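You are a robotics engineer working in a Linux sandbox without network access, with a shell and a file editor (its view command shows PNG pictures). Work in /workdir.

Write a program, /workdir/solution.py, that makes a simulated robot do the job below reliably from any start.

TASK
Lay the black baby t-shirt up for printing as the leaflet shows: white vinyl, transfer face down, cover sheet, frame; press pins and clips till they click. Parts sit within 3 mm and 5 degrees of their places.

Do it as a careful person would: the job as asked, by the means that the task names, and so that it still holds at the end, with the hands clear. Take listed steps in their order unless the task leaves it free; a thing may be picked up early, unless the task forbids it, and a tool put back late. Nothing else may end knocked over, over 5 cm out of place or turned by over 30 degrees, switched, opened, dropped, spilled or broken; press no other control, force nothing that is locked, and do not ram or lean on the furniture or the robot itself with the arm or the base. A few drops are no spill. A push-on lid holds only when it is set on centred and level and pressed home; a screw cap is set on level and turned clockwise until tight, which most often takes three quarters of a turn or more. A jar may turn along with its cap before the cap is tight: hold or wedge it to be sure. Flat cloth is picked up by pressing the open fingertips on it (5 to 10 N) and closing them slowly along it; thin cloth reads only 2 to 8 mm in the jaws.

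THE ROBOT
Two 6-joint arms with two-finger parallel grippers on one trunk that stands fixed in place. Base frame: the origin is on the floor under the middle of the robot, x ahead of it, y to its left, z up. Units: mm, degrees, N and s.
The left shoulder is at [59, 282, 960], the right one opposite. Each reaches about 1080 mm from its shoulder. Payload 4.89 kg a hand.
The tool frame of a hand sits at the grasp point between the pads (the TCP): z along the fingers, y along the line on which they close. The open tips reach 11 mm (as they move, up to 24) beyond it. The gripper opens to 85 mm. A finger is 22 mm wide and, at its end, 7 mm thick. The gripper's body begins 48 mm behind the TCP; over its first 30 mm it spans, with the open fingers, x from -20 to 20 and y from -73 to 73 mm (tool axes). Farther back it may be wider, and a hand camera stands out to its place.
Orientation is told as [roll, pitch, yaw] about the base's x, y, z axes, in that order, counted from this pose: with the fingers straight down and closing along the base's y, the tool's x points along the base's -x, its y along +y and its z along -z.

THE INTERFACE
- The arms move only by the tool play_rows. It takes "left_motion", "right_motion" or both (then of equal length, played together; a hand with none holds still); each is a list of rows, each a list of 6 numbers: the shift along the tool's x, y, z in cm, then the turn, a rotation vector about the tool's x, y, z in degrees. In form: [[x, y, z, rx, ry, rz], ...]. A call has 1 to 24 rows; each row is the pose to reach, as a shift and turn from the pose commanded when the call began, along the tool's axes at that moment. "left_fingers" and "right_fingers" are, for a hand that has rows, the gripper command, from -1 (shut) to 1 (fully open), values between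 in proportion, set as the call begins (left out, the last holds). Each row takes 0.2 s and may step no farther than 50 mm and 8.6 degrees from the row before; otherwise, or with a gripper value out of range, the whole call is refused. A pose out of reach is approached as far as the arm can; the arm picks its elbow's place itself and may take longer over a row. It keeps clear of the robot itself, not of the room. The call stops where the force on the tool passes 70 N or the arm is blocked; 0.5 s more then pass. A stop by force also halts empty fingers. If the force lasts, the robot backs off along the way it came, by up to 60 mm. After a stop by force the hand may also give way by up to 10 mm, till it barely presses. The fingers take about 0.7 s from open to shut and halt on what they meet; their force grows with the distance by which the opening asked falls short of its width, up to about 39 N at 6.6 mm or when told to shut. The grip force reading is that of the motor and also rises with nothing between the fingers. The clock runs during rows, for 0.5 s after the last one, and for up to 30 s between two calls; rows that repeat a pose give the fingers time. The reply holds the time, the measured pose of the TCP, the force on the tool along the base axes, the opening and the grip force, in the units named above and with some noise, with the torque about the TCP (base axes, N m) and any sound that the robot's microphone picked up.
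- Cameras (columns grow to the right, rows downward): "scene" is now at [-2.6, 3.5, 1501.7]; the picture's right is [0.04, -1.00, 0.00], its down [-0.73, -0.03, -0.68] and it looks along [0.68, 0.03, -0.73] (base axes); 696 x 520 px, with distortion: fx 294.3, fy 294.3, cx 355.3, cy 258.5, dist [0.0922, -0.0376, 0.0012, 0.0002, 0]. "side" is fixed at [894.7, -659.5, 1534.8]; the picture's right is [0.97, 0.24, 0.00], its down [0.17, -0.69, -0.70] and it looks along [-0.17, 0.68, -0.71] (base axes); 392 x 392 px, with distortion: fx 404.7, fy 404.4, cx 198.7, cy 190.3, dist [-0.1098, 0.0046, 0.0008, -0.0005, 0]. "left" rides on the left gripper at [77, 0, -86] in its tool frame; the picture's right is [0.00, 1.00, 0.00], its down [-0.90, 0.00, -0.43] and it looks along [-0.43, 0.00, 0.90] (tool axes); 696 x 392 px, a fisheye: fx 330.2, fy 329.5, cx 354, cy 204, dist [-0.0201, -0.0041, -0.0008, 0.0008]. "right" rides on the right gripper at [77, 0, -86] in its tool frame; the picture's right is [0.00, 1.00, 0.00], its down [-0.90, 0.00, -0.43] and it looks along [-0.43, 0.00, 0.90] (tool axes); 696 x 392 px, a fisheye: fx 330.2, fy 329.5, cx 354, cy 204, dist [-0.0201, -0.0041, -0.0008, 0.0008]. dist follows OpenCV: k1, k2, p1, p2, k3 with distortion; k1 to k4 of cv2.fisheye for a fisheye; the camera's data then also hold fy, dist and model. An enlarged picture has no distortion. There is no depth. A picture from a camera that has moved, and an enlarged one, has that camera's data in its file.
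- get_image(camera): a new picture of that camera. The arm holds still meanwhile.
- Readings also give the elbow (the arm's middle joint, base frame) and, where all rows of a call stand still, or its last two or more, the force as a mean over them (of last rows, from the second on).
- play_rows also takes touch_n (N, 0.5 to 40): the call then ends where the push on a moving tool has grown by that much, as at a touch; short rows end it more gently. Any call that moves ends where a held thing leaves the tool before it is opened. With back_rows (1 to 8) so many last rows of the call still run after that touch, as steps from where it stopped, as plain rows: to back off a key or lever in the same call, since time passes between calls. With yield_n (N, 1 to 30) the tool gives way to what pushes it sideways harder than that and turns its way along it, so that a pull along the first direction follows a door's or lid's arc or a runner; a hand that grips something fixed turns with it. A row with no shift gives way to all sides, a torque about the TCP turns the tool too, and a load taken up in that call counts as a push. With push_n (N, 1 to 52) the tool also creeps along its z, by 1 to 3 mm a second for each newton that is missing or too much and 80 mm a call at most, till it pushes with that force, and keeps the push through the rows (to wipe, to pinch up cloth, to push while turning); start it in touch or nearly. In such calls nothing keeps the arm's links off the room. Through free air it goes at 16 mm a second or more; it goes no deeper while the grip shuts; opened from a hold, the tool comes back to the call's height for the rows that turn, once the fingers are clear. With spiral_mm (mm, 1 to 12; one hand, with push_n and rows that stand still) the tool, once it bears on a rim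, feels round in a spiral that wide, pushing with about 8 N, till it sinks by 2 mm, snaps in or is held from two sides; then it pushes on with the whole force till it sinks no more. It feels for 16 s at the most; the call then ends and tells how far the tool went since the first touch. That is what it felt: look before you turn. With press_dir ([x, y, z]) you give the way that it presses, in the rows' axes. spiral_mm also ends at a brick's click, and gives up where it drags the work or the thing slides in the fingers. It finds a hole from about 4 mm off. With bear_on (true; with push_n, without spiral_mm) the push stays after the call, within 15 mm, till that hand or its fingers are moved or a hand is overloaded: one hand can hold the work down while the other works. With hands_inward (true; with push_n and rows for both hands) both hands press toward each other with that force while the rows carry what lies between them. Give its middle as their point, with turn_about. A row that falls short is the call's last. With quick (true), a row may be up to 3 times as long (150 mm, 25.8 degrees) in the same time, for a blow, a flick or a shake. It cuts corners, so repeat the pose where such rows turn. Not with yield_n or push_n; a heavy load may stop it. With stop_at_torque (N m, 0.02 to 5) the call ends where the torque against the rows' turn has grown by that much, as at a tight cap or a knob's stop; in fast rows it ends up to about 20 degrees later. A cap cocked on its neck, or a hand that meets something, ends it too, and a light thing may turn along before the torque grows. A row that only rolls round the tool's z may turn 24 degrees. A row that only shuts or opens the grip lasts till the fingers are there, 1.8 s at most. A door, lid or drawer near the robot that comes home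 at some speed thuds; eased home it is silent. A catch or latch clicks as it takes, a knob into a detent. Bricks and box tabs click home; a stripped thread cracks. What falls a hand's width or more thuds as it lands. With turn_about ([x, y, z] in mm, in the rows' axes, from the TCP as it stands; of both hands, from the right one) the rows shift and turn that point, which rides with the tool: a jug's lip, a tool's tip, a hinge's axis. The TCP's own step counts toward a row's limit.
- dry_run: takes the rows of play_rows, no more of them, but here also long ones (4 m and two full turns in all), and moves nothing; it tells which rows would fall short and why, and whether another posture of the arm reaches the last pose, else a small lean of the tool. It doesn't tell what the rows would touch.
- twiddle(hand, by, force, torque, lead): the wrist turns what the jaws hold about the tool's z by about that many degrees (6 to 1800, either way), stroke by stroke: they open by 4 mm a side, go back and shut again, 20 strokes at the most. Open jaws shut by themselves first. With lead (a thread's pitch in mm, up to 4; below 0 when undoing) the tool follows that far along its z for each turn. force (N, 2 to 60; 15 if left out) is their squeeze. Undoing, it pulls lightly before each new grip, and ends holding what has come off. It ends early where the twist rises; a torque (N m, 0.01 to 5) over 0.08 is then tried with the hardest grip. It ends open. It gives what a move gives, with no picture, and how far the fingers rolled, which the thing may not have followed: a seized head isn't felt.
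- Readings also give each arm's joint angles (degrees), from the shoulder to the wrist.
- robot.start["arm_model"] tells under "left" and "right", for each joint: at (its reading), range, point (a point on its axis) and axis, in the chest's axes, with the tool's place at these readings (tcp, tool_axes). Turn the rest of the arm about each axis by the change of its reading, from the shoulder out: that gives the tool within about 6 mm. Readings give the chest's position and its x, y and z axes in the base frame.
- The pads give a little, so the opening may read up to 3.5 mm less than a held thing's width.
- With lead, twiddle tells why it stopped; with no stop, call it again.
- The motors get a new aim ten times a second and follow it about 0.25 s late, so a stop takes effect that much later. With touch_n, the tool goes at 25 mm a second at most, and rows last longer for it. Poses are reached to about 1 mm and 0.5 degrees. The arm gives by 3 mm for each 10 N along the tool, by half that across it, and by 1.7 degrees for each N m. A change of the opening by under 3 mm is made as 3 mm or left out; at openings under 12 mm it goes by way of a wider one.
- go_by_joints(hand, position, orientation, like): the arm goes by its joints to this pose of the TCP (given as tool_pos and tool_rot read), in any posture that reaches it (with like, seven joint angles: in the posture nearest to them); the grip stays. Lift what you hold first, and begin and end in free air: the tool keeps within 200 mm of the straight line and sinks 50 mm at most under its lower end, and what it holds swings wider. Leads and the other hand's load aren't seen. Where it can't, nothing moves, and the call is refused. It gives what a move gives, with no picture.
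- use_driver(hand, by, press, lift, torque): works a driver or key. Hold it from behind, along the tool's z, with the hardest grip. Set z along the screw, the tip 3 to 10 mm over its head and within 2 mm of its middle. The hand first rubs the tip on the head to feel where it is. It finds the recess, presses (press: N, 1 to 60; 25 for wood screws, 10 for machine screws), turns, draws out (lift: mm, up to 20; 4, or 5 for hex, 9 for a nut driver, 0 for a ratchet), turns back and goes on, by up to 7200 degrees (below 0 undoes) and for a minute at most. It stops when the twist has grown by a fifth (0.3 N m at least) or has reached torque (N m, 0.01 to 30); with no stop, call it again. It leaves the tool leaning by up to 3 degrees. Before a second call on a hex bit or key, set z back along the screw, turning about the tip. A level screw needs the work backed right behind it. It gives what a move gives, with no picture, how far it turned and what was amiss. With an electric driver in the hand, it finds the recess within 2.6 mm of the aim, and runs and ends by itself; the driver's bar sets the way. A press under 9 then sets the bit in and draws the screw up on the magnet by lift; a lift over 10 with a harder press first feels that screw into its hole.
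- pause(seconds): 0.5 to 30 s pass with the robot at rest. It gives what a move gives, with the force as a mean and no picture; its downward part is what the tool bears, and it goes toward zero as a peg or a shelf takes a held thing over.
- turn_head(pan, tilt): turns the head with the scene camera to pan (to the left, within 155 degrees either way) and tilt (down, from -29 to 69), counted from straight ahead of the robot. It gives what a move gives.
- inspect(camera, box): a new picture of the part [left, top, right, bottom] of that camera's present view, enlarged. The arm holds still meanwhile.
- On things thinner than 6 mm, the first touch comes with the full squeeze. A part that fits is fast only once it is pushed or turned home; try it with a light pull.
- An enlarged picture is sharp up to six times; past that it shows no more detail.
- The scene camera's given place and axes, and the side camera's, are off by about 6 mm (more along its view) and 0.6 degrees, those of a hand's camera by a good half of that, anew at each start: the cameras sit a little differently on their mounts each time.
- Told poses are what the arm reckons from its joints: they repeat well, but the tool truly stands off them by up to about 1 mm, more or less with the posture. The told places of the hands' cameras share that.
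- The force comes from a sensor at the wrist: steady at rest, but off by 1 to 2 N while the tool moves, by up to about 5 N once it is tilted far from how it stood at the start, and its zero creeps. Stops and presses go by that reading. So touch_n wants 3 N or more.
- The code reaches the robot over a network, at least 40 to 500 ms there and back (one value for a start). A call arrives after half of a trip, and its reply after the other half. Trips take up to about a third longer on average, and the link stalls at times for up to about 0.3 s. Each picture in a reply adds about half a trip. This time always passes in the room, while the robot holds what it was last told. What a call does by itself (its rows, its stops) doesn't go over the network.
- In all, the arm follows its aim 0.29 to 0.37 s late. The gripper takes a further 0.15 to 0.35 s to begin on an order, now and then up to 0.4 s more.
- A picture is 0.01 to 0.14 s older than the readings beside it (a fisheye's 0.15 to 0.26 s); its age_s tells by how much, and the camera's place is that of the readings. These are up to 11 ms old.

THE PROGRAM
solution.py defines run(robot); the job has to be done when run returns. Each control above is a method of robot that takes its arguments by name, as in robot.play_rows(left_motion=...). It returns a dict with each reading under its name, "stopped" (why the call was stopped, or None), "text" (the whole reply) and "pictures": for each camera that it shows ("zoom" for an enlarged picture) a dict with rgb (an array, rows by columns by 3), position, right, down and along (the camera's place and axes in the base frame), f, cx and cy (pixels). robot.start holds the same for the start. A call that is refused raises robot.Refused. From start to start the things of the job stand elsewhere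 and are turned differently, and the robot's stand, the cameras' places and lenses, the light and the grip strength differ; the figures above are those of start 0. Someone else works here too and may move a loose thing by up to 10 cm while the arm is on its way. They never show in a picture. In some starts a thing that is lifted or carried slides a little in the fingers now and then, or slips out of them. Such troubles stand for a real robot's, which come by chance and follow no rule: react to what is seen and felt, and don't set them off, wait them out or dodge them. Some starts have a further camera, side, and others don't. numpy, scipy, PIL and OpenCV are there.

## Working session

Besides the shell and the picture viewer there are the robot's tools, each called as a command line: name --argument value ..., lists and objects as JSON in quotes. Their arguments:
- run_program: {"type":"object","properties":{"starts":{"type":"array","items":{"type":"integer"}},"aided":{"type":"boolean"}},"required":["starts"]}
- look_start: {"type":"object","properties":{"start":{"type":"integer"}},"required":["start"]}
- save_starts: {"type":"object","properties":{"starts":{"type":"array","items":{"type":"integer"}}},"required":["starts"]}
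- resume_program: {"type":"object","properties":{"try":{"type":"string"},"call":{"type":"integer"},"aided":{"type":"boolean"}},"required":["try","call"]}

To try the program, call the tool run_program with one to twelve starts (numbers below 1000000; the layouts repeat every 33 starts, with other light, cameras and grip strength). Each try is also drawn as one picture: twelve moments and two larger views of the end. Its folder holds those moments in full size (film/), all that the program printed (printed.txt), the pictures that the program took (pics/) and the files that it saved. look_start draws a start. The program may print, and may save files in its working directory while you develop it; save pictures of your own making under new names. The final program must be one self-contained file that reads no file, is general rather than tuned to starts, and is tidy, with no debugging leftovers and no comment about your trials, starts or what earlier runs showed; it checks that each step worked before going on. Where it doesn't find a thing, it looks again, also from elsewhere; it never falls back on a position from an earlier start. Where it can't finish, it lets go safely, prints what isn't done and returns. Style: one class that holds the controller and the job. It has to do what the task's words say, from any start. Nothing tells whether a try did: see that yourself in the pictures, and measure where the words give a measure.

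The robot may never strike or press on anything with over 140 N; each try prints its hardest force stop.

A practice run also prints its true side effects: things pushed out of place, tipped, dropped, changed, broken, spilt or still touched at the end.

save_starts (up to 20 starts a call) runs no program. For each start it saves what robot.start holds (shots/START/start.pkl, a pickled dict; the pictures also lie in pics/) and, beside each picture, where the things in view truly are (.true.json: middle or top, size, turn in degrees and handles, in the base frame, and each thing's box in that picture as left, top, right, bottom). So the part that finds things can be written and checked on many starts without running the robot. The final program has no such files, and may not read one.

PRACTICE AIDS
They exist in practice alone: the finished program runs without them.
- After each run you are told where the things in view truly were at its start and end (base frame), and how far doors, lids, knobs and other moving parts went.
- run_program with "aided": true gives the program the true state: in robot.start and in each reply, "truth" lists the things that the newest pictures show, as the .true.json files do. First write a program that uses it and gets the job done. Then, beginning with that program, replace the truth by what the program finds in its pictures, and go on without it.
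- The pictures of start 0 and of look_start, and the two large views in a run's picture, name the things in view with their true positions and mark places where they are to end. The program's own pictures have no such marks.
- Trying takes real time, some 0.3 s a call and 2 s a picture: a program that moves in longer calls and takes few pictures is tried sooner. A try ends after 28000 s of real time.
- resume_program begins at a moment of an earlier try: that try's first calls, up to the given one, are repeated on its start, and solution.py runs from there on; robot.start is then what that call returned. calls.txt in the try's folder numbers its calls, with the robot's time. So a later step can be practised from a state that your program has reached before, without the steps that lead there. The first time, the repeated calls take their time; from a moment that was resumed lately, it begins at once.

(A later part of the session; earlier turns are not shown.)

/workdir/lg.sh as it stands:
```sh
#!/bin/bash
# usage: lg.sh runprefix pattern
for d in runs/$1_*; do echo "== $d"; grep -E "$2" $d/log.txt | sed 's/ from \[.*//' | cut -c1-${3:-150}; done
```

```bash
cd /workdir && cat src/60_plan.py
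```

```text
    # ------------------------------------------------------------------ planning

    @classmethod
    def resting(cls, posture):
        """A thing's pose on the table, in a level frame there; a pin rests on its collar and its tip."""
        if posture == "pin":
            return cls.pose((0, 0, 5.8), (0, 95.1, 0)) @ cls.pose((0, 0, -cls.PIN_LENGTH / 2))
        if posture == "clip on its side":
            return cls.pose((-cls.CLIP_HEIGHT / 2, 0, cls.CLIP_RADIUS), (0, 90, 0))
        return cls.pose((0, 0, cls.CLIP_HEIGHT), (180, 0, 0)) if posture == "clip upside down" else np.eye(4)

    @classmethod
    def posture(cls, name, pose):
        """The kind of a thing and, for a clip that isn't upright, how it lies."""
        if cls.kind(name) != "clip" or pose[2, 2] > 0.7:
            return cls.kind(name)
        return "clip on its side" if pose[2, 2] > -0.7 else "clip upside down"

    @classmethod
    def upright_grip(cls, floor, top, yaw, lean, aside=0.0, width=0.0):
        """The tool pose round something upright at the origin, with the fingers' lowest edge at a height."""
        height = floor + 11 * abs(np.sin(np.radians(lean)))
        along = aside - np.tan(np.radians(lean)) * max(top - height, 0) / 2
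        return cls.level(0, 0, 0, yaw) @ cls.tool_pose((along, 0, height), 0, lean, opening=width)

    @classmethod
    def lying_grip(cls, station, slope, flip, length=PIN_LENGTH):
        """The tool pose across a lying pin or clip, this far from its foot; slope > 0 leans toward its top."""
        sine, cosine = np.sin(np.radians(slope)), np.cos(np.radians(slope))
        along = station - length / 2 - 11 * cosine * np.clip(slope / 25, -1, 1)
        return cls.tool_pose((along, 0, 0.8 + 11 * abs(sine)), flip, -slope if flip else slope)

    @classmethod
    def tab_grips(cls, kind, any_way):
        """Grips on a flat part's tabs: by their faces or, if any way will do, by their edges."""
        floor = cls.FLAT[kind]["thick"] + 2.5
        for (x, y, turn, width, gauge, top), flip, lean in itertools.product(
                cls.FLAT[kind]["tabs"], (0, 180), range(-48, 49, 8)):
            tab = cls.level(x, y, 0, turn)
            grip = tab @ cls.upright_grip(floor, top, flip, lean)
            yield abs(lean) / 4 + 2 * (x * grip[0, 0] > 0), grip, 18.0, gauge
            for aside in (0, -4, 4, -8, 8, -9.5, 9.5) if any_way and gauge > 2 else ():
                grip = tab @ cls.upright_grip(floor, top, flip + 90, lean, aside, width)
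                yield 8 + abs(lean) / 4 + abs(aside), grip, width + 10.0, width

    @classmethod
    def clip_grips(cls, any_way):
        """Grips round an upright clip: low down or, if any way will do, also near its top."""
        for yaw, lean, aside, floor in itertools.product(range(0, 360, 10), range(-30, 41, 10), (0, -3, 3, -6, 6),
                                                         (4, 10) if any_way else (4,)):
            if floor + 11 * abs(np.sin(np.radians(lean))) < 14:
                yield (abs(lean) / 2 + 1.5 * abs(aside) + floor - 4,
                       cls.upright_grip(floor, cls.CLIP_HEIGHT, yaw, lean, aside), 26.0, 16.0)

    @classmethod
    def tipping_grips(cls, posture):
        """Slanting grips by which a clip is turned from its side to upright, or from upside down to its side."""
        own = np.linalg.inv(cls.resting("clip on its side"))
        for slope, flip in itertools.product(range(30, 66, 5), (0, 180)):
            grip = cls.lying_grip(22 * np.cos(np.radians(slope)) + 2, slope, flip, cls.CLIP_HEIGHT)
            yield abs(slope - 50) / 3, grip if posture == "clip on its side" else own @ grip, 26.0, 16.0

    @classmethod
    def side_grips(cls):
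        """Grips across a lying clip or from end to end, by which it is only moved."""
        for station, slope, flip in itertools.product((5, 9, 13), range(-50, 51, 10), (0, 180)):
            grip = cls.lying_grip(station, slope, flip, cls.CLIP_HEIGHT)
            yield abs(slope) / 5 + abs(station - 9) / 4, grip, 26.0, 16.0
        for lean, flip in itertools.product(range(-30, 41, 10), (90, 270)):
            grip = cls.upright_grip(0.8, 2 * cls.CLIP_RADIUS, flip, lean, 0, cls.CLIP_HEIGHT)
            yield 2 + abs(lean) / 4, grip, 28.0, 18.0

    @classmethod
    def pin_grips(cls, any_way):
        """Slanting grips by which a pin can be stood up or, if any way will do, also others."""
        if not any_way:
            for station, slope, flip in itertools.product((31, 34, 37, 40), range(30, 61, 5), (0, 180)):
                if station - 22 * np.cos(np.radians(slope)) + 6 * np.sin(np.radians(slope)) > 18:
                    yield abs(station - 34) / 3, cls.lying_grip(station, slope, flip), 20.0, 8.0
            return
        for station, slope, flip in itertools.product(range(-6, 51, 4), range(-50, 51, 10), (0, 180)):
            ends = station - 11 * np.cos(np.radians(slope)) * (np.clip(slope / 25, -1, 1) + np.array([1, -1]))
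            if 4 < station + 10 * (slope == 0) and station - 10 * (slope == 0) < 43:
                cost = abs(station - 22) / 4 + abs(slope) / 5
                yield cost, cls.lying_grip(station, slope, flip), 22.0, 13.0
                if (ends[0] > 18 and slope > -15) or (ends[1] < 9.5 and slope < 15):
                    yield cost + 3, cls.lying_grip(station, slope, flip), 13.0, 8.0
        for station, roll, flip in itertools.product((-6, -2), (-15, 15), (0, 180)):
            tips = (station - cls.PIN_LENGTH / 2, 3.3 * np.tan(np.radians(-roll if flip else roll)), 4.4)
            yield 18, cls.tool_pose(tips, flip, 0, roll), 13.0, 8.0
        yield from cls.endwise_grips()

    @classmethod
    def endwise_grips(cls):
        """Grips on a lying pin from end to end; the nearer an end comes to its pad's edge, the dearer."""
        ends = cls.apply(cls.resting("pin"), [(0, 0, 0), (0, 0, cls.PIN_LENGTH)])
        for skew, aside, lean, flip in itertools.product(range(-20, 21, 4), range(-10, 11), range(-30, 31, 5),
                                                         (90, 270)):
            grip = cls.upright_grip(0.8, 0, flip + skew, lean, aside, cls.PIN_LENGTH)
            across, _, along = cls.apply(np.linalg.inv(grip), ends).T
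            worst, depth = np.abs(across).max(), cls.tip_reach(cls.PIN_LENGTH) - along.max()
            if worst < 10 and depth > 1:
                cost = 10 + abs(skew) / 3 + worst ** 2 / 8 + abs(lean) / 5 + 5 * max(2.9 - depth, 0)
                yield cost, grip, 58.0, cls.PIN_LENGTH

    @classmethod
    @functools.cache
    def grips(cls, posture, any_way):
        """Grips on a resting thing, without a hand, the best first: those by which it can be laid or, if asked, any."""
        if posture in cls.FLAT:
            found = cls.tab_grips(posture, any_way)
        elif posture in cls.ROUND:
            found = (cls.pin_grips if posture == "pin" else cls.clip_grips)(any_way)
        else:
            found = cls.side_grips() if any_way and posture == "clip on its side" else cls.tipping_grips(posture)
        back = np.linalg.inv(cls.resting(posture))
        return sorted((cls.Hold(cost, None, back @ grip, opening, width) for cost, grip, opening, width in found),
                      key=lambda hold: hold.cost)

    def lifts(self, name, out=(0, 0, 0)):
        """The shifts of the hand as it comes down to a resting thing and as it lifts it."""
        heights = (0, 20, self.HOVER, self.HOVER + 30 * (name in self.FLAT))
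        shifts = {(0, 0, height) for height in heights[:3]} | {(*out[:2], height) for height in heights}
        return sorted(shifts, key=lambda shift: shift[2])

    def ease(self, hand, tools, opening, clutter, shifts):
        """A cost for how tight a hand finds these poses, each shifted in all these ways; infinite if too tight."""
        costs = np.full(len(tools), np.inf)
        spare = self.reach(hand, tools)
        index = np.flatnonzero(spare > 6)
        gap = np.full(len(index), 100.0)
        for shift in shifts:
            if len(index):
                gap = np.minimum(gap, self.room(hand, tools[index] + self.pose(shift) - np.eye(4), opening, clutter))
                index, gap = index[gap > self.margin], gap[gap > self.margin]
        costs[index] = 20 / gap + np.maximum(50 - spare[index], 0) / 8
        return costs

    def holds(self, name, grips, pose, clutter, shifts):
        """Holds that either hand can take with these grips on a thing at a pose, the best first."""
        found = []
        for hand in self.HANDS:
            count = len(found)
            for first in range(0, len(grips), 120):
                for opening in {grip.opening for grip in grips[first:first + 120]}:
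                    group = [grip._replace(hand=hand) for grip in grips[first:first + 120] if grip.opening == opening]
                    costs = self.ease(hand, pose @ np.array([hold.grip for hold in group]), opening, clutter, shifts)
                    found += [hold._replace(cost=hold.cost + cost + self.distrust(name, hold))
                              for hold, cost in zip(group, costs) if cost < np.inf]
                if sum(hold.cost < group[-1].cost + 5 for hold in found[count:]) > 25:
                    break
        return sorted(found, key=lambda hold: hold.cost)

    def distrust(self, name, hold):
        """A cost for the holds like this one that have gone wrong on a thing."""
        return 8.0 * sum(np.abs(failed.grip - hold.grip)[:3, :3].max() < 0.3
                         for other, failed in self.failed if other == name and failed.hand == hold.hand)

    def varied(self, holds, count):
        """The best few of the holds for each hand, none much like another."""
        chosen = {hand: [] for hand in self.HANDS}
        for hold in holds:
            others = chosen[hold.hand]
            if len(others) < count and all(np.abs(hold.grip - other.grip)[:3, :3].max() > 0.2 for other in others):
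                others.append(hold)
        return sum(chosen.values(), [])

    def best_holds(self, holds, poses, clutter, shifts):
        """For each of a thing's poses, the least cost of one of the holds there, and which it is."""
        costs = np.array([hold.cost + self.ease(hold.hand, poses @ hold.grip, hold.opening, clutter, shifts)
                          for hold in holds])
        return costs.min(0), costs.argmin(0)

    def reach_costs(self, holds, poses):
        """The same by the arms' reach alone."""
        spare = np.array([self.reach(hold.hand, poses @ hold.grip) for hold in holds])
        costs = np.where(spare > 6, np.maximum(60 - spare, 0) / 6, np.inf) + [[hold.cost] for hold in holds]
        return costs.min(0)

    def places(self, name):
        """The poses in which a part may end."""
        kind, platen = self.kind(name), self.things["platen"]
        if kind in self.FLAT:
            turns = (0, 180) if kind == "frame" else (0,)
            return np.array([platen @ self.level(0, 0, self.FLAT[kind]["seat"], turn) for turn in turns])
        spots, height = (self.PIN_HOLES, -self.PIN_STUB) if kind == "pin" else (self.POSTS, self.CLIP_SEAT)
        taken = [self.things[other][:2, 3] for other in self.laid if self.kind(other) == kind]
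        return np.array([platen @ self.level(x, y, height, turn) for x, y in spots for turn in range(0, 360, 15)
                         if all(np.linalg.norm(self.apply(platen, (x, y, 0))[:2] - other) > 20 for other in taken)])

    def lay_with(self, name, hold, clutter):
        """The hold with the cost of laying the part by it added, and the place that is easiest."""
        goals = self.places(name)
        tools = goals @ hold.grip
        costs = self.ease(hold.hand, tools, hold.opening, clutter, self.lifts(name))
        costs += np.degrees(np.arccos(np.clip(-tools[:, 2, 2], -1, 1))) / 20
        return hold._replace(cost=hold.cost + costs.min()), goals[costs.argmin()]

    def way_out(self, name, pose, clutter):
        """The level shift that draws a resting thing clear of what overhangs it at the platen, or None."""
        balls = self.carried(pose[None], self.filling(name, 5.0))[0]
        platen = self.things["platen"]
        overhang = np.vstack([self.shape("platen", platen)[:1]]
                             + [self.shape(part, self.things[part]) for part in self.laid])
        overhang[:, 14] = 200
        balls = balls[balls[:, 2] < platen[2, 3] - 6]
        if not len(balls) or self.gaps(balls, overhang).min() > 3:
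            return np.zeros(3)
        apart = self.gaps(np.c_[clutter[:, 9:12], np.zeros(len(clutter))], overhang) > 0
        others = np.vstack([self.furniture, clutter[apart]])
        least = min(self.gaps(balls + (0, 0, 2.5, 0), others).min() - 0.5, 1.5)
        ways = [np.array([np.cos(angle), np.sin(angle), 0, 0]) for angle in np.radians(np.arange(0, 360, 15))]
        for distance in range(2, 70, 2):
            ways = [way for way in ways if self.gaps(balls + distance * way + (0, 0, 2.5, 0), others).min() > least]
            gaps = [self.gaps(balls + distance * way, overhang).min() for way in ways]
            if ways and max(gaps) > 4:
                return distance * ways[np.argmax(gaps)][:3]
        return None

    def takes(self, name, pose, clutter, any_way):
        """The holds by which a resting thing can be lifted, and its way out."""
        out = self.way_out(name, pose, clutter)
        if out is None:
            return [], None
        grips = self.grips(self.posture(name, pose), any_way)
        return self.holds(name, grips, pose, clutter, self.lifts(name, out)), out

    def plan_lay(self, name, pose, clutter):
        """Moves straight to the part's place, the best first."""
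        posture = self.posture(name, pose)
        overhangs = posture == "pin" and not self.over_table(self.apply(pose, (0, 0, self.PIN_LENGTH)))
        if overhangs or posture == "clip upside down":
            return []
        holds, out = self.takes(name, pose, clutter, False)
        holds = self.varied(holds, 6) if posture == "clip" else holds[:40]
        moves = [self.Move("lay", *self.lay_with(name, hold, clutter), out) for hold in holds]
        return sorted((move for move in moves if move.hold.cost < np.inf), key=lambda move: move.hold.cost)

    def free_space(self, name, clutter, keep_clear=None):
        """A function that tells how far a resting thing, at each of many poses, is from all else on the table."""
        step, half = 3.0, np.array(self.TABLE_HALF)
        grid = np.dstack(np.meshgrid(*[np.arange(-h, h + step, step) for h in half], [0.4], indexing="ij"))
        points = self.apply(self.table, grid)
        free = self.gaps(np.dstack([points, np.zeros(points.shape[:2])]), np.vstack([self.furniture, clutter]))
        free = np.minimum(free, (half - np.abs(grid[..., :2])).min(2))
        if keep_clear is not None:
            free = np.minimum(free, cKDTree(keep_clear[:, :2]).query(points[..., :2])[0] - 15)
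        balls = self.filling(name, 12.0)
        balls = balls[np.unique(self.apply(self.resting(self.kind(name)), balls[:, :3])[:, :2].round(), axis=0,
                                return_index=True)[1]]

        def clearance(poses):
            at = self.carried(np.linalg.inv(self.table) @ poses, balls)
            cells = np.clip(np.round((at[..., :2] + half) / step).astype(int), 0, np.subtract(free.shape, 1))
            return (free[cells[..., 0], cells[..., 1]] - at[..., 3]).min(1)
        return clearance

    def plan_shift(self, name, pose, clutter, keep_clear=None):
        """Moves to a free spot on the table from which the part can be laid, the best first."""
        holds, out = self.takes(name, pose, clutter, True)
        return [self.Move("shift", hold, spot, out)
                for hold, spot in self.spots(name, pose, self.varied(holds, 8), clutter, keep_clear)]

    def spots(self, name, pose, holds, clutter, keep_clear=None):
        """Pairs of one of the holds and a free spot where it can set the part down, the best first."""
        kind = self.posture(name, pose).replace("upside down", "on its side")
        onward = self.varied([grip._replace(hand=hand) for grip in self.grips(kind, False) for hand in self.HANDS],
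                             4 if kind == "clip" else 30) if holds else []
        if keep_clear is None:
            onward = [self.lay_with(name, hold, clutter)[0] for hold in onward]
            onward = [hold for hold in onward if hold.cost < np.inf]
        if not onward:
            return []
        clearance = self.free_space(name, clutter, keep_clear)
        step, least = (12, 7) if kind in self.FLAT else (25, 16)
        places = np.array(list(itertools.product(*[np.arange(50 - h, h - 49, step) for h in self.TABLE_HALF])))
        spots, costs = [], []
        for yaw in range(0, 360, 15):
            poses = np.tile(self.level(0, 0, 0, yaw), (len(places), 1, 1))
            poses[:, :2, 3] = places
            poses = self.table @ poses @ self.resting(kind)
            free = clearance(poses)
            spots.append(poses[free > least])
            costs.append(20 * least / np.minimum(free[free > least], 3.5 * least))
        spots = np.concatenate(spots)
        if not len(spots):
            return []
        costs = np.concatenate(costs) + np.linalg.norm(spots[:, :3, 3] - pose[:3, 3], axis=1) / 60
        guess = costs + self.reach_costs(holds, spots) + self.reach_costs(onward, spots)
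        order = np.argsort(guess)[:min(np.isfinite(guess).sum(), 1500)]
        options = []
        for first in range(0, len(order), 60):
            index = order[first:first + 60]
            there, which = self.best_holds(holds, spots[index], clutter, self.lifts(name))
            index, which, there = index[there < np.inf], which[there < np.inf], there[there < np.inf]
            if len(index):
                totals = costs[index] + there + self.best_holds(onward, spots[index], clutter, self.lifts(name))[0]
                options += [option for option in zip(totals, which, index) if option[0] < np.inf]
            if len(options) > 10:
                break
        return [(holds[which], spots[index]) for _, which, index in sorted(options)]

    @classmethod
    @functools.cache
    def cloth_presses(cls):
        """Ways to set the fingertips on the shirt's cloth, for dragging it."""
        x0, x1, y0, y1, _, top = cls.CLOTH
        found = []
        for x, y, yaw, lean, opening in itertools.product(
                np.linspace(x0 + 14, x1 - 14, 5), np.linspace(y0 + 14, y1 - 14, 5), range(0, 360, 15),
                range(-48, 49, 12), (0.0, 44.0)):
            grip = cls.level(x, y, 0, yaw) @ cls.upright_grip(top, 0, 0, lean, width=opening)
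            tips = cls.apply(cls.level(x, y, 0, yaw), [(0, -opening / 2, 0), (0, opening / 2, 0)])[:, :2]
            if np.all((tips > (x0 + 12, y0 + 12)) & (tips < (x1 - 12, y1 - 12))):
                off_centre = np.hypot(x - (x0 + x1) / 2, y - (y0 + y1) / 2)
                found.append(cls.Hold(abs(lean) / 8 + off_centre / 8 + 5 * (opening == 0), None, grip, opening, 0.0))
        return sorted(found, key=lambda hold: hold.cost)

    @classmethod
    @functools.cache
    def board_presses(cls):
        """Ways to set the shut fingertips' lower edge on an ear or the neck of the board that carries the shirt."""
        found = []
        for (x, y), yaw, lean in itertools.product(cls.BOARD_SPOTS, range(0, 360, 5), range(-54, 55, 3)):
            if abs(lean) > 10:
                aside = -11 * np.sign(lean) * np.cos(np.radians(lean))
                grip = cls.level(x, y, 0) @ cls.upright_grip(cls.FLAT["shirt"]["thick"], 0, yaw, lean, aside)
                found.append(cls.Hold(20 + abs(lean) / 8, None, grip, 0.0, 0.0))
        return sorted(found, key=lambda hold: hold.cost)

    def slides(self, name, pose, clutter):
        """The level shifts to which a resting thing can slide, their costs and the shift before each on its way."""
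        steps = np.arange(-324.0, 325, 6)
        shifts = np.array(sorted(itertools.product(steps, steps, [0]), key=np.linalg.norm))
        free = self.free_space(name, clutter)(np.array([self.shifted(pose, shift) for shift in shifts]))
        fine = free >= np.minimum(free[0] - 2.5 + np.linalg.norm(shifts, axis=1) / 30, 8)
        shifts, free = shifts[fine], free[fine]
        pairs = cKDTree(shifts).query_pairs(14, output_type="ndarray")
        lengths = np.linalg.norm(shifts[pairs[:, 0]] - shifts[pairs[:, 1]], axis=1)
        graph = coo_matrix((lengths * (0.03 + 0.3 / np.clip(free[pairs].min(1), 2, 20)), pairs.T), (len(free),) * 2)
        return shifts, *dijkstra(graph, directed=False, indices=0, return_predecessors=True)

    def first_leg(self, shifts, before, index):
        """The straight drag that gets farthest along the way to one of the shifts."""
        cells = cKDTree(shifts)
        while before[index] > 0:
            strays = cells.query(np.linspace(0, shifts[index], 30))[0]
            if np.linalg.norm(shifts[index]) < self.DRAG_STEP and strays.max() < 4.3:
                break
            index = before[index]
        return shifts[index]

    def plan_drag(self, name, pose, clutter):
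        """Drags of the shirt under the fingertips toward where it can be gripped, the best first."""
        if name != "shirt":
            return []
        shifts, costs, before = self.slides(name, pose, clutter)
        goals = np.array([self.shifted(pose, shift) for shift in shifts])
        grips = self.varied([grip._replace(hand=hand) for grip in self.grips(name, True) for hand in self.HANDS], 40)
        guess = costs + self.reach_costs(grips, goals)
        order = [index for index in np.argsort(guess) if guess[index] < np.inf and costs[index] > 0
                 and not np.any(shifts[index] % 12)]
        options = []
        for first in range(0, len(order), 150):
            index = order[first:first + 150]
            totals = costs[index] + self.best_holds(grips, goals[index], clutter, self.lifts(name))[0]
            options += [option for option in zip(totals, index) if option[0] < np.inf]
            if len(options) > 5:
                break
        *_, cloth, tab = self.shape(name, pose)
        lifts = self.lifts(name)[:3]
        presses = self.varied(self.holds(name, self.cloth_presses(), pose, np.vstack([clutter, tab]), lifts), 12)
        presses += self.varied(self.holds(name, self.board_presses(), pose, np.vstack([clutter, cloth, tab]), lifts), 8)
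        moves = []
        for share, (_, index) in itertools.product((1.0, 0.4), sorted(options)[:10]):
            shift = share * self.first_leg(shifts, before, index)
            way = [shift / 2, shift, shift + (0, 0, self.HOVER)]
            moves += [self.Move("drag", press, self.shifted(pose, shift), shifts[index]) for press in presses
                      if self.ease(press.hand, (pose @ press.grip)[None], press.opening, clutter, way)[0] < np.inf]
            if len(moves) > 5:
                break
        return sorted(moves, key=lambda move: move.hold.cost)

    def swept(self, name, pose, move):
        """Balls that fill the room that a move takes up near the table."""
        poses = [self.shifted(pose, share * move.out) for share in np.linspace(0, 1, 12)] + [move.goal]
        tools = np.array([pose, poses[-2], move.goal]) @ move.hold.grip
        balls = np.vstack([self.carried(np.array(poses), self.filling(name)).reshape(-1, 4),
                           self.carried(tools, self.gripper(move.hold.opening)).reshape(-1, 4)])
        return balls[balls[:, 2] - balls[:, 3] < self.table[2, 3] + 30]

    def carry_height(self, name, goal):
        """How far over its goal a carried thing arrives."""
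        if name in self.FLAT:
            return self.table[2, 3] + self.lifts(name)[-1][2] - goal[2, 3]
        if self.kind(name) == "clip":
            return max(self.table[2, 3] + self.HOVER - goal[2, 3], self.POST_TOP - self.CLIP_SEAT + 22)
        return self.HOVER + 10 * (goal[2, 2] > 0.5)

    def passable(self, name, moves):
        """The first of the moves for which there are free ways to the thing and on with it, or None."""
        pose = self.things[name]
        for move in moves[:3] + moves[3::4][:5]:
            hand, grip, opening = move.hold[1:4]
            if self.route(hand, self.tool(hand), self.raised(pose @ grip, self.HOVER), opening) is None:
                continue
            lifted = self.shifted(pose @ grip, self.lifts(name, move.out)[-1])
            over = self.raised(move.goal @ grip, self.carry_height(name, move.goal))
            load = self.load(name, np.linalg.inv(grip))
            if move.how == "drag" or self.route(hand, lifted, over, move.hold.width, load, (name,)) is not None:
                return move
        return None

    def next_move(self, name):
        """What to move next, and how, to get a part laid: the part itself or a pin or clip in its way."""
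        pose = self.things[name]
        if self.posture(name, pose) == "clip upside down":
            turned = [pose @ self.level(0, 0, 0, yaw) for yaw in range(0, 360, 30)]
            counts = [len(self.takes(name, option, self.clutter(name), True)[0]) for option in turned]
            pose = self.things[name] = turned[np.argmax(counts)]
        small = [other for other in self.things
                 if self.kind(other) in self.ROUND and other != name and other not in self.laid]
        for margin, planners in itertools.product(self.MARGINS, ((self.plan_lay, self.plan_shift), (self.plan_drag,))):
            self.margin = margin
            for planner in planners:
                move = self.passable(name, planner(name, pose, self.clutter(name)))
                if move:
                    return name, move
            for planner in planners if small else ():
                for move in planner(name, pose, self.clutter(name, *small))[:1]:
                    swept = self.swept(name, pose, move)
                    gaps = {other: self.gaps(swept, self.shape(other, self.things[other])).min() for other in small}
                    for other in sorted((other for other in small if gaps[other] < 18), key=gaps.get):
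                        shifts = self.plan_shift(other, self.things[other], self.clutter(other), swept)
                        aside = self.passable(other, shifts)
                        if aside:
                            return other, aside
        return name, None

    def hemmed_in(self):
        """The loose clips that no hand could take once the flat parts lie on the platen."""
        stack = [self.shape(name, self.places(name)[0]) for name in self.FLAT]
        stack = np.vstack(stack + [self.shape("platen", self.things["platen"])])
        clips = [name for name, pose in self.things.items() if self.posture(name, pose) == "clip"]
        return [name for name in clips
                if not any(hold.cost < 30 for hold in self.holds(name, self.grips("clip", False), self.things[name],
                                                                 stack, self.lifts(name)))]
```

```bash
cd /workdir && sed -n 1,300p src/70_skills.py
```

```text
    # ------------------------------------------------------------------ measuring a part

    def corners(self, name, pose, margin):
        """Points round a thing, for a picture to take in."""
        signs = np.array(list(itertools.product((-1, 1), repeat=3)))
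        return np.vstack([(signs * (row[12:15] + [margin, margin, 0])) @ row[:9].reshape(3, 3).T + row[9:12]
                          for row in self.shape(name, pose)])

    def loose(self, kind=None):
        """The parts that are still to be laid: all, or those of one kind."""
        return [name for name in self.PARTS if name not in self.laid and kind in (None, self.kind(name))]

    def restock(self):
        """Looks the table over, from other places if need be, till every loose part is found."""
        views, self.measured = [], None
        for _ in range(3):
            views = self.survey(views) + views
            missing = self.take_stock(views)
            self.say("stock", missing, {n: self.middle(n, p)[:2].round().tolist() for n, p in self.things.items() if n not in self.laid})
            if not missing or (self.laid and self.kind(self.loose()[0]) not in map(self.kind, missing)):
                return

    def locate(self, name):
        """Measures a loose part from close by and, if it doesn't lie plainly on the table, from several sides."""
        if name == self.measured:
            return
        views, flat, near = [], name in self.FLAT, self.middle(name, self.things[name])
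        plain = near[2] < self.table[2, 3] + (2 if flat else 10) and not (flat and name in dict(self.failed))
        for _ in range(4):
            span = (115 if flat else 40) + 35 * (not plain or len(views) > 0)
            views.append(self.look(self.patch(self.level(*near), (-span, span, -span, span)),
                                   distance=260.0 if flat else 220.0, unlike=views))
            pose = None
            if plain:
                pose = self.spot_flat(name, views[-1:], near) if flat else self.spot_plain(name, views[-1], near, span)
            if pose is None and len(views) > 1:
                pose = self.seek_flat(name, views, near) if flat else self.seek_small(name, views, near, 130)
            if pose is not None:
                break
        else:
            raise self.Astray(f"the {name} is not where it was")
        if self.posture(name, pose) == "clip on its side":
            views = [self.look(self.corners(name, pose, 25), distance=220.0, along=pose[:3, 2])]
            pose = self.fit(views, name, pose, [2, 2, 0.3, 0.02, 0.02, 4], (3.5, 2, 1.2, 1), self.screens(name))[0]
            sunk = -self.gaps(self.carried(pose[None], self.filling(name)), self.clutter(name)).min()
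            pose = self.raised(self.footed(views, pose), np.clip(sunk + 0.6, 0, 3))
        self.things[name], self.measured = pose, name
        self.spy(name)

    def borne_out(self, view, name, pose, screens):
        """The share of a flat part's edges that a picture bears out, along its less certain axis."""
        own, pixels, normals, strength = self.trace(view, name, pose, 1.5, screens)
        at, depth = self.project(view, self.apply(pose, own))
        agree = (np.abs(np.sum((at - pixels) * normals, axis=1)) * depth / view["f"] < 0.7) & (strength > 0.3)
        moved = [np.abs(np.sum((self.project(view, self.apply(pose, own + axis))[0] - at) * normals, axis=1))
                 for axis in np.eye(3)[:2]]
        return min(agree[group].sum() / max(group.sum(), 10) for group in (moved[0] > moved[1], moved[0] <= moved[1]))

    def remeasure(self, name, hand):
        """Measures a resting part with the hand that is over it, unless other things hide it."""
        kind, pose, screens = self.kind(name), self.things[name], self.screens(name)
        view = self.picture(hand, self.corners(name, pose, 8))
        eye = self.camera(view)[:3, 3]
        if kind in self.ROUND:
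            edges = self.apply(pose, self.outline(name, self.apply(np.linalg.inv(pose), eye))[:, :3])
            if np.mean(self.sample(view, edges[None])[1] & ~self.screened(eye, edges, screens)) < 0.55:
                self.say("remeasure", name, "hidden")
                return
        if kind == "pin":
            fitted, share = self.fit_pin(view, pose, screens)
            # The more a pin is seen from its end, the less the picture tells of its place lengthwise.
            axis, sight = pose[:3, 2], eye - self.middle(name, pose)
            unsure = (fitted[:3, 3] - pose[:3, 3]) @ axis * (sight @ axis) ** 2 / (sight @ sight)
            pose = self.shifted(fitted, -unsure * axis * (1, 1, 0))
        elif kind == "clip":
            turn = 4 if self.posture(name, pose) == "clip on its side" else 0.02
            pose, share = self.fit([view], name, pose, [3, 3, 0.3, 0.02, 0.02, turn], (3.5, 2, 1.2, 1), screens)
        else:
            screens = screens if self.tilt_of(pose) < 1 else self.furniture
            pose = self.fit([view], name, pose, [3, 3, 0.7, 0.05, 0.05, 1.5], (3.5, 2, 1.2, 1), screens)[0]
            share = self.borne_out(view, name, pose, screens)
        self.say("remeasure", name, round(share, 2), self.twist(np.linalg.inv(self.things[name]) @ pose))
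        if share < 0.22:
            raise self.Setback(f"the {name} is not where it was")
        self.things[name] = pose

    def check_hold(self, view=None):
        """Checks that the held part still sits in the fingers and, if it is flat, measures how."""
        name, hand = self.held["name"], self.held["hand"]
        tool = self.tool(hand)
        if abs(self.opening(hand) - self.held["width"]) > 1.5:
            raise self.Setback(f"the {name} has shifted in the fingers")
        if name not in self.FLAT:
            return
        view = view or self.picture(hand, self.corners(name, tool @ self.held["pose"], 8))
        pose, share, doubt = None, 0.3, [2, 0.3 + self.held["width"] / 12, 2, 2.5, 4, 1]
        for slide, swing in ((0, 0), (5, 0), (10, 0), (2, 8), (2, -8), (8, 8), (8, -8)):
            guess = self.raised(tool @ self.pose(turn=(0, swing, 0)) @ self.held["pose"], -slide)
            fitted = self.fit([view], name, guess, doubt, (7, 4, 2, 1.2, 1), axes=tool)
            if fitted[1] > share + 0.03 * (pose is not None):
                pose, share = fitted
            if share > 0.85:
                break
        if pose is None:
            raise self.Setback(f"the {name} is not in the fingers as it should be")
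        self.say("hold", round(share, 2), self.twist(np.linalg.inv(tool @ self.held["pose"]) @ pose))
        self.held["pose"] = np.linalg.inv(tool) @ pose
        self.spy()

    def sight_platen(self, hand, view, screens):
        """The platen's pose as one picture shows it."""
        doubt = [1, 1, 0.5, 0.02, 0.02, 0.3]
        pose, share = self.fit([view], "platen", self.platen[hand], doubt, (2.5, 1.5, 1), screens)
        self.say("platen", round(share, 2), self.twist(np.linalg.inv(self.platen[hand]) @ pose))
        return pose if share > 0.4 else self.platen[hand]

    # ------------------------------------------------------------------ taking and carrying

    def come_over(self, name, hold):
        """Brings a hand down to just over its hold on a resting thing; returns that hold's pose."""
        self.travel(hold.hand, self.raised(self.things[name] @ hold.grip, self.HOVER), hold.opening)
        self.remeasure(name, hold.hand)
        tool = self.things[name] @ hold.grip
        over = self.shifted(tool, 26 * self.things[name][:3, 2]) if name in self.FLAT else self.raised(tool, 26)
        if self.line(hold.hand, over) or self.settle(hold.hand, over):
            raise self.Setback(f"the hand was stopped over the {name}")
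        return tool

    def pick(self, name, move):
        """Grips a resting part and lifts it."""
        hold, hand, kind = move.hold, move.hold.hand, self.kind(name)
        tool = self.come_over(name, hold)
        pose = self.things[name]
        slack = (self.tip_reach(hold.opening) - self.tip_reach(hold.width)) * tool[2, 2]
        touched = self.feel(hand, self.raised(tool, -3.5 - slack if kind == "pin" else 0.0))
        self.say("down", touched is not None, self.tool(hand)[:3, 3] - tool[:3, 3], self.force(hand))
        if touched and self.tool(hand)[2, 3] > tool[2, 3] + {"pin": 2.5, "clip": 4.0}.get(kind, 6.0):
            raise self.Setback(f"the fingers met something over the {name}")
        if kind == "pin":
            pose = self.raised(pose, self.tool(hand)[2, 3] - tool[2, 3] + 0.8 + slack)
            if slack > 1:
                self.rows(hand, [self.raised(self.tool(hand), slack + 0.5)] * 2)
        self.set_fingers(hand, self.squeeze(hold))
        self.say("width", self.state[hand + "_width"], self.state[hand + "_grip_force"], self.force(hand))
        held = np.linalg.inv(self.tool(hand)) @ pose
        held[1, 3] = np.linalg.inv(hold.grip)[1, 3]
        if not self.gripping(hold):
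            self.set_fingers(hand, hold.opening)
            raise self.Setback(f"the fingers missed the {name}")
        self.held = dict(name=name, hand=hand, pose=held, hold=hold, width=self.opening(hand),
                         origin=self.shifted(self.things.pop(name), move.out))
        start = self.tool(hand)
        if np.any(move.out):
            self.line(hand, self.raised(start, 3), step=2.0)
            self.line(hand, self.shifted(start, move.out + (0, 0, 3)), step=3.0)
        start = self.shifted(start, move.out)
        self.line(hand, self.raised(start, 14), step=4.0)
        self.line(hand, self.raised(start, self.LOW_LIFT if kind == "clip" else self.lifts(name)[-1][2]))
        self.say("lifted", self.opening(hand), self.force(hand), self.state[hand + "_wrist_torque"])
        self.check_hold()

    @staticmethod
    def squeeze(hold):
        """The opening to ask for: shut, but less hard on a pin's round ends."""
        return hold.width - 5 if hold.width > 40 else 0.0

    def gripping(self, hold):
        """Whether the fingers' opening fits a hold."""
        least = hold.width - 3.5 if self.squeeze(hold) else max(0.35 * hold.width, hold.width - 7)
        return least < self.opening(hold.hand) < hold.width + 3

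    def carry_pose(self, pose):
        """The tool pose that puts the held part at a pose."""
        return pose @ np.linalg.inv(self.held["pose"])

    def skim(self, goal):
        """Carries a clip toward a tool pose low over the table, lest it fall far, and rises where it has to."""
        hand, start = self.held["hand"], self.tool(self.held["hand"])
        opening, load = self.opening(hand), self.load(self.held["name"], self.held["pose"])
        bulk = (opening, self.clutter(), load)
        path = self.blend(start, self.raised(goal, start[2, 3] - goal[2, 3]))
        gaps = self.room(hand, [start, *path], *bulk)
        for count in range(np.cumprod(gaps[1:] > np.minimum(gaps[:-1], 12)).sum(), 0, -3):
            climb = self.blend(path[count - 1], self.raised(path[count - 1], goal[2, 3] - start[2, 3]))
            if self.room(hand, climb, *bulk).min() > 9 and self.route(hand, climb[-1], goal, opening, load) is not None:
                if self.follow(hand, np.concatenate([path[:count], climb[:1]])) or self.follow(hand, climb):
                    raise self.Setback(f"the {hand} hand was stopped on its way")
                return
        self.rise(hand, self.HOVER - self.LOW_LIFT)

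    def bring(self, goal):
        """Carries the held thing to over its goal."""
        name, hand = self.held["name"], self.held["hand"]
        over = self.raised(self.carry_pose(goal), self.carry_height(name, goal))
        if self.kind(name) == "clip":
            self.skim(over)
        self.travel(hand, over)

    def let_go(self):
        """Opens the fingers and lifts the hand off."""
        held, self.held = self.held, None
        hand = held["hand"]
        self.things[held["name"]] = self.tool(hand) @ held["pose"]
        self.set_fingers(hand, held["hold"].opening)
        self.rise(hand, self.HOVER)

    def set_down(self, goal, check=True):
        """Puts the held thing on the table."""
        name, hand = self.held["name"], self.held["hand"]
        self.bring(goal)
        if check:
            self.check_hold()
        tool = self.carry_pose(goal)
        self.line(hand, self.raised(tool, 24))
        self.feel(hand, self.raised(tool, -4))
        self.say("set down", self.tool(hand)[:3, 3] - tool[:3, 3])
        self.let_go()
        self.things[name] = goal

    def drag(self, name, move):
        """Presses the fingertips on a thing and draws it along the table."""
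        hand, shift = move.hold.hand, move.goal[:3, 3] - self.things[name][:3, 3]
        tool = self.come_over(name, move.hold)
        zero = self.force(hand)[2]
        if not self.feel(hand, self.raised(tool, -5)) or self.tool(hand)[2, 3] > tool[2, 3] + 3:
            raise self.Setback(f"the fingertips did not land on the {name}")
        for _ in range(6):
            missing = 10 - (self.force(hand)[2] - zero)
            if missing < 2:
                break
            self.rows(hand, [self.raised(self.tool(hand), -0.3 * missing)] * 2)
        self.say("drag", self.tool(hand)[2, 3] - tool[2, 3], self.force(hand))
        self.line(hand, self.shifted(self.tool(hand), shift), step=4.0)
        self.say("dragged", self.force(hand))
        self.things[name] = self.shifted(self.things[name], shift)
        self.rise(hand, self.HOVER)

    # ------------------------------------------------------------------ laying and pressing home

    def reckoned(self, hand, pose):
        """A pose on the platen as one arm reckons it."""
        return self.platen[hand] @ np.linalg.inv(self.things["platen"]) @ pose

    def aim_flat(self, place, height):
        """Measures the held flat part against the platen; returns the tool pose for a height over a place."""
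        name, hand = self.held["name"], self.held["hand"]
        pose = self.tool(hand) @ self.held["pose"]
        both = np.vstack([self.corners(name, pose, 5), self.corners("platen", self.platen[hand], 0)])
        view = self.picture(hand, both)
        self.check_hold(view)
        platen = self.sight_platen(hand, view, np.vstack([self.clutter("platen"), self.shape(name, pose)]))
        return self.carry_pose(self.raised(platen @ place, height))

    def lay_flat(self, goal):
        """Lowers the held flat part to its place on the platen."""
        name, hand = self.held["name"], self.held["hand"]
        place = np.linalg.inv(self.things["platen"]) @ goal
        entry = self.PIN_TOP + 4 - place[2, 3]
        self.bring(self.platen[hand] @ place)
        if name == "pad":
            # Squeezed, the pad's near edge stands out farther than its corner marks allow.
            entry, place = 9.0, place @ self.level(0, -2.2, 0)
        self.line(hand, self.aim_flat(place, entry + 8), step=6.0)
        tool = self.aim_flat(place, 0.0)
        self.line(hand, self.raised(tool, entry), step=6.0)
        self.settle(hand, self.raised(tool, entry), 0.4)
        self.feel(hand, self.raised(tool, -6), 4.0, 1.2)
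        for _ in range(4):
            self.say("laid", self.twist(np.linalg.inv(self.platen[hand] @ place) @ self.tool(hand) @ self.held["pose"]), self.force(hand))
            if self.tool(hand)[2, 3] < tool[2, 3] + 4.5:
                break
            if not self.wiggle(hand, self.raised(tool, -6), 8.0):
                self.feel(hand, self.raised(tool, -6), 4.0, 1.2)
        else:
            self.rise(hand, 58 - self.tool(hand)[2, 3] + tool[2, 3] - place[2, 3])
            raise self.Setback(f"the {name} does not go down")
        self.let_go()
        goal = self.reckoned(hand, goal)
        views = [self.picture(hand, self.corners(name, goal, 8))]
        views.append(self.look(self.corners(name, goal, 8), (hand,), 220.0, views))
        if not self.rests(views, name, goal):
            raise self.Setback(f"the {name} does not lie in its place")
        self.things[name] = goal
        self.spy(name)

    def rests(self, views, name, place):
        """Whether pictures show a flat part lying in its place."""
        pose, share = self.fit(views, name, place, [2, 2, 3, 2, 2, 1], (4, 2, 1.2, 1))
        error = np.linalg.inv(place) @ pose
        highest = self.patch(error, self.FLAT[name]["plates"][0], 2)[:, 2].max()
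        allowed = (3.0 if name == "pad" else 5.5) + 0.5 * sum(other == name for other, _ in self.failed)
        self.say("rests", round(share, 2), self.twist(error), round(highest, 1))
        in_place = np.linalg.norm(error[:2, 3]) < 2.5 and abs(self.yaw_of(error)) < 2.5
        return share > 0.45 and in_place and highest < allowed

    def press(self, hand, seat, rim):
        """Presses ever harder toward a height of the hand, but only lightly above the rim's; True at a click."""
        zero, self.heard = self.force(hand)[2], ""
        log = []  # dev
```

```bash
cd /workdir && sed -n 300,500p src/70_skills.py; cat src/90_run.py
```

```text
        log = []  # dev
        if self.feel(hand, self.raised(self.tool(hand), seat - 4 - self.tool(hand)[2, 3]), 4.0, 1.0):
            for _ in range(24):
                push, height = self.force(hand)[2] - zero, self.tool(hand)[2, 3]
                log.append(f"{push:.0f}@{height - seat:.1f}")  # dev
                if self.clicked() or push > (16 if height > rim else 50) or height < seat - 3.5:
                    break
                self.rows(hand, [self.raised(self.tool(hand), -depth) for depth in (1.0, 2.0, 2.0)])
        self.say("   push", *log)
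        return self.clicked()

    def clicked(self):
        """Whether the microphone has picked up a click since the press began."""
        return re.search(r"heard:.*(snap|click)", self.heard) is not None

    def insert(self, tool, entry):
        """Feels for the place of the held pin or clip, home at this tool pose, and presses; True at a click."""
        name, hand = self.held["name"], self.held["hand"]
        rim = tool[2, 3] + entry - 2.5
        stopped = self.line(hand, self.raised(tool, entry + 22))
        stopped = stopped or self.feel(hand, self.raised(tool, entry + 3), step=3.0)
        for aside in () if stopped else self.SEARCH:
            over = self.shifted(tool, (*aside, entry + 3))
            self.line(hand, over)
            self.settle(hand, over, 0.4)
            clicked = self.press(hand, tool[2, 3], rim)
            if clicked or self.tool(hand)[2, 3] < rim:
                return clicked
            self.line(hand, over)
        self.rise(hand, self.HOVER - entry)
        raise self.Setback(f"the {name} does not find its place")

    def push_home(self, goal):
        """Sets the held pin into its hole or clip onto its post, where it may also drop, and presses till it clicks."""
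        name, hand = self.held["name"], self.held["hand"]
        entry = self.PIN_STUB if self.kind(name) == "pin" else self.POST_TOP - self.CLIP_SEAT
        place = self.reckoned(hand, goal)
        try:
            self.bring(place)
            self.check_hold()
            clicked = self.insert(self.carry_pose(place), entry)
            self.say("pushed", clicked, self.twist(np.linalg.inv(place) @ self.tool(hand) @ self.held["pose"]), self.opening(hand))
            self.ease_off(hand)
            self.let_go()
        except self.Setback:
            if self.held or np.linalg.norm((self.middle(name, self.things[name]) - goal[:3, 3])[:2]) > 25:
                raise
            clicked = False
            self.rise(hand, self.HOVER)
        self.things[name] = goal
        if not clicked and not self.press_on_top(name, entry):
            raise self.Setback(f"the {name} did not click")

    def press_on_top(self, name, entry):
        """Presses the shut fingertips on a pin or clip that should stand in its place; True if it is home."""
        top = self.ROUND[self.kind(name)][-1][0]
        tips = [self.Hold(0.0, None, self.level(0, 0, 0, yaw) @ self.tool_pose((0, 3.7, top), 0), 0.0, 0.0)
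                for yaw in range(0, 360, 20)]
        for hold in self.holds(name, tips, self.things[name], self.clutter(name), self.lifts(name))[:1]:
            hand = hold.hand
            tool = self.reckoned(hand, self.things[name]) @ hold.grip
            self.travel(hand, self.raised(tool, self.HOVER), 0.0)
            self.line(hand, self.raised(tool, 18))
            self.settle(hand, self.raised(tool, 18))
            zero = self.force(hand)[2]
            home = self.press(hand, tool[2, 3], tool[2, 3] + entry - 2.5)
            self.say("on top", home, self.force(hand)[2] - zero, self.tool(hand)[2, 3] - tool[2, 3])
            home |= self.force(hand)[2] - zero > 45 and abs(self.tool(hand)[2, 3] - tool[2, 3]) < 2.5
            self.rise(hand, self.HOVER)
            return home
        return False

    def ease_off(self, hand, left=3.0):
        """Takes back a downward push."""
        for _ in range(6):
            push = self.force(hand)[2] - left
            if push < 1:
                return
            self.rows(hand, [self.raised(self.tool(hand), 0.3 * push)] * 2)

    # ------------------------------------------------------------------ the job

    def choose(self, kind):
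        """Of the loose parts of a kind, the one that is easiest to lay."""
        names = [name for name in self.loose(kind) if name in self.things]
        if not names:
            raise self.Astray(f"the {self.loose(kind)[0]} was not found")
        return min(names, key=lambda name: min([move.hold.cost for move in self.plan_lay(
            name, self.things[name], self.clutter(name))], default=np.inf)) if len(names) > 1 else names[0]

    def carry_out(self, name, move):
        """Makes a planned move, and notes its hold if it goes wrong."""
        self.measured = None
        self.say("MOVE", name, move.how, move.hold.hand, "lean", np.degrees(np.arcsin((self.things[name] @ move.hold.grip)[2, 0])).round(), "w", move.hold.width, "out", move.out, "from", self.show(self.things[name]), "goal", self.show(move.goal))
        try:
            if move.how == "drag":
                self.drag(name, move)
                return
            self.pick(name, move)
            if move.how == "shift":
                self.set_down(move.goal)
                return
            (self.lay_flat if name in self.FLAT else self.push_home)(move.goal)
            self.laid.append(name)
        except self.Setback:
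            self.failed.append((name, move.hold))
            self.upset = name
            raise

    def advance(self, kind):
        """Makes one move toward laying a part of a kind, or keeps a clip from being hemmed in by it."""
        for name in self.hemmed_in() if kind in ("pad", "shirt") else ():
            self.locate(name)
            move = self.passable(name, self.plan_shift(name, self.things[name], self.clutter(name)))
            if move:
                self.carry_out(name, move)
                return
        name = self.choose(kind)
        self.locate(name)
        thing, move = self.next_move(name)
        if thing != name:
            self.locate(thing)
            thing, move = self.next_move(name)
        if move is None:
            raise self.Astray(f"no way was found to take the {name}")
        self.carry_out(thing, move)

    def clear_hands(self):
        """Puts back whatever is held, or else down where it is, and lifts both hands clear of the table."""
        with contextlib.suppress(self.Setback):
            if self.held:
                self.set_down(self.held["origin"], check=False)
        with contextlib.suppress(self.Setback):
            if self.held:
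                self.feel(self.held["hand"], self.raised(self.tool(self.held["hand"]), -150), step=4.0)
                self.let_go()
        for hand in self.HANDS if self.table is not None else ():
            low = self.table[2, 3] + 95 - self.tool(hand)[2, 3]
            with contextlib.suppress(self.Setback):
                if low > 0:
                    self.rise(hand, low)

    def review(self):
        """Looks whether every clip sits on its post, and counts those that don't as loose again."""
        doubtful, views = [name for name in self.PARTS if self.kind(name) == "clip"], []
        while doubtful and len(views) < 3:
            points = np.vstack([self.corners(name, self.things[name], 8) for name in doubtful])
            views.append(self.look(points, unlike=views))
            for name in list(doubtful):
                place, doubt = self.things[name], [2, 2, 0.3, 0.02, 0.02, 0.02]
                pose, share = self.fit(views[-1:], name, place, doubt, (3.5, 2, 1.2, 1), self.screens(name))
                self.say("review", name, round(share, 2), pose[:3, 3] - place[:3, 3])
                if share > 0.4 and np.linalg.norm(pose[:2, 3] - place[:2, 3]) < 3:
                    doubtful.remove(name)
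        self.laid = [name for name in self.laid if name not in doubtful]
        if doubtful:
            raise self.Astray(f"the {doubtful[0]} is not on its post")

    def lay_up(self):
        """Lays all parts in their order; after a setback it looks again and tries anew."""
        setbacks = collections.Counter()
        for _ in range(120):
            self.checkpoint(None)
            upset, self.upset = self.upset, None
            try:
                if self.lost_track:
                    self.restock()
                    self.lost_track = False
                elif upset:
                    self.locate(upset)
                elif self.loose():
                    self.advance(self.kind(self.loose()[0]))
                else:
                    self.review()
                    return
            except self.Setback as setback:
                self.say("SETBACK", setback)
                self.clear_hands()
                self.lost_track |= isinstance(setback, self.Astray)
                setbacks[len(self.laid)] += 2 if self.lost_track else 1
                if setbacks[len(self.laid)] > 10:
                    raise
                print(f"Looking again, since {setback}.")
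        raise self.Setback("it took too many moves")

    def work(self):
        """Does the job or tells what is left of it, and takes the hands away."""
        try:
            self.find_workplace()
            self.lay_up()
            print("The shirt is laid up; pins and clips have clicked home.")
        except Exception as trouble:
            print(f"Not done: {', '.join(self.loose()) or 'the last look'} ({type(trouble).__name__}: {trouble}).")
        self.clear_hands()
        for hand in self.HANDS:
            with contextlib.suppress(self.Setback):
                self.park(hand)


def run(robot):
    LayUp(robot).work()
```

```bash
cd /workdir && cp -r src src_bak7 && python3 strip.py solution.py && cp solution.py final_v2.py && python3 -m py_compile solution.py && grep -n -i -E "dev|debug|trial|open\(|pickle|truth|start [0-9]" solution.py; ls runs | tail -14; ./lg.sh 042 "SETBACK|dropped" | head -60
```

```text
unused members []
undefined members []
undefined in look {'HANDS'}
undefined in lying_grip {'PIN_LENGTH'}
undefined in slides {'dijkstra', 'coo_matrix'}
no doc ['__init__', 'level', 'apply', 'raised', 'yaw_of', 'tilt_of', 'rod', 'kind', 'opening', 'force', 'set_fingers', 'tones', 'grown']
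2289 lines
040_start64
041_start22
042_start130
042_start133
042_start135
042_start136
042_start138
042_start139
042_start141
042_start144
042_start145
042_start147
042_start95
042_start97
== runs/042_start130
[348 t=831] SETBACK the frame does not go down
== runs/042_start133
[93 t=265] SETBACK the pin 1 is not where it was
[141 t=396] dropped at [ 658.  -37.  729. -107.   95.]
[141 t=396] SETBACK the pin 2 left the fingers
== runs/042_start135
[129 t=314] dropped at [806. 212. 779. 112.  95.]
[129 t=314] SETBACK the pin 1 left the fingers
== runs/042_start136
[159 t=410] SETBACK the pin 1 is not where it was
== runs/042_start138
[63 t=162] SETBACK the pad is not where it was
[152 t=354] dropped at [653. -85. 778.  99.  95.]
[152 t=354] SETBACK the pin 2 left the fingers
== runs/042_start139
== runs/042_start141
[96 t=224] dropped at [ 721. -105.  805.  -31.   95.]
[96 t=224] SETBACK the pin 1 left the fingers
[165 t=410] dropped at [ 641. -122.  779.   90.   95.]
[165 t=410] SETBACK the pin 2 left the fingers
[178 t=444] dropped at [ 705.  -86.  771. -140.   67.]
[178 t=444] SETBACK the pin 2 left the fingers
[350 t=827] dropped at [ 984. -275.  802.  -92.    0.]
[350 t=827] SETBACK the transfer left the fingers
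[360 t=850] dropped at [ 983. -276.  736.  -91.    0.]
[360 t=850] SETBACK the transfer left the fingers
== runs/042_start144
== runs/042_start145
[286 t=708] dropped at [ 704. -230.  801.  -92.    0.]
[286 t=708] SETBACK the cover left the fingers
[355 t=874] SETBACK the clip 4 has shifted in the fingers
== runs/042_start147
[194 t=501] dropped at [715. 193. 771. -99.   0.]
[194 t=501] SETBACK the clip 2 left the fingers
== runs/042_start95
== runs/042_start97
[217 t=504] SETBACK the shirt is not where it was
```

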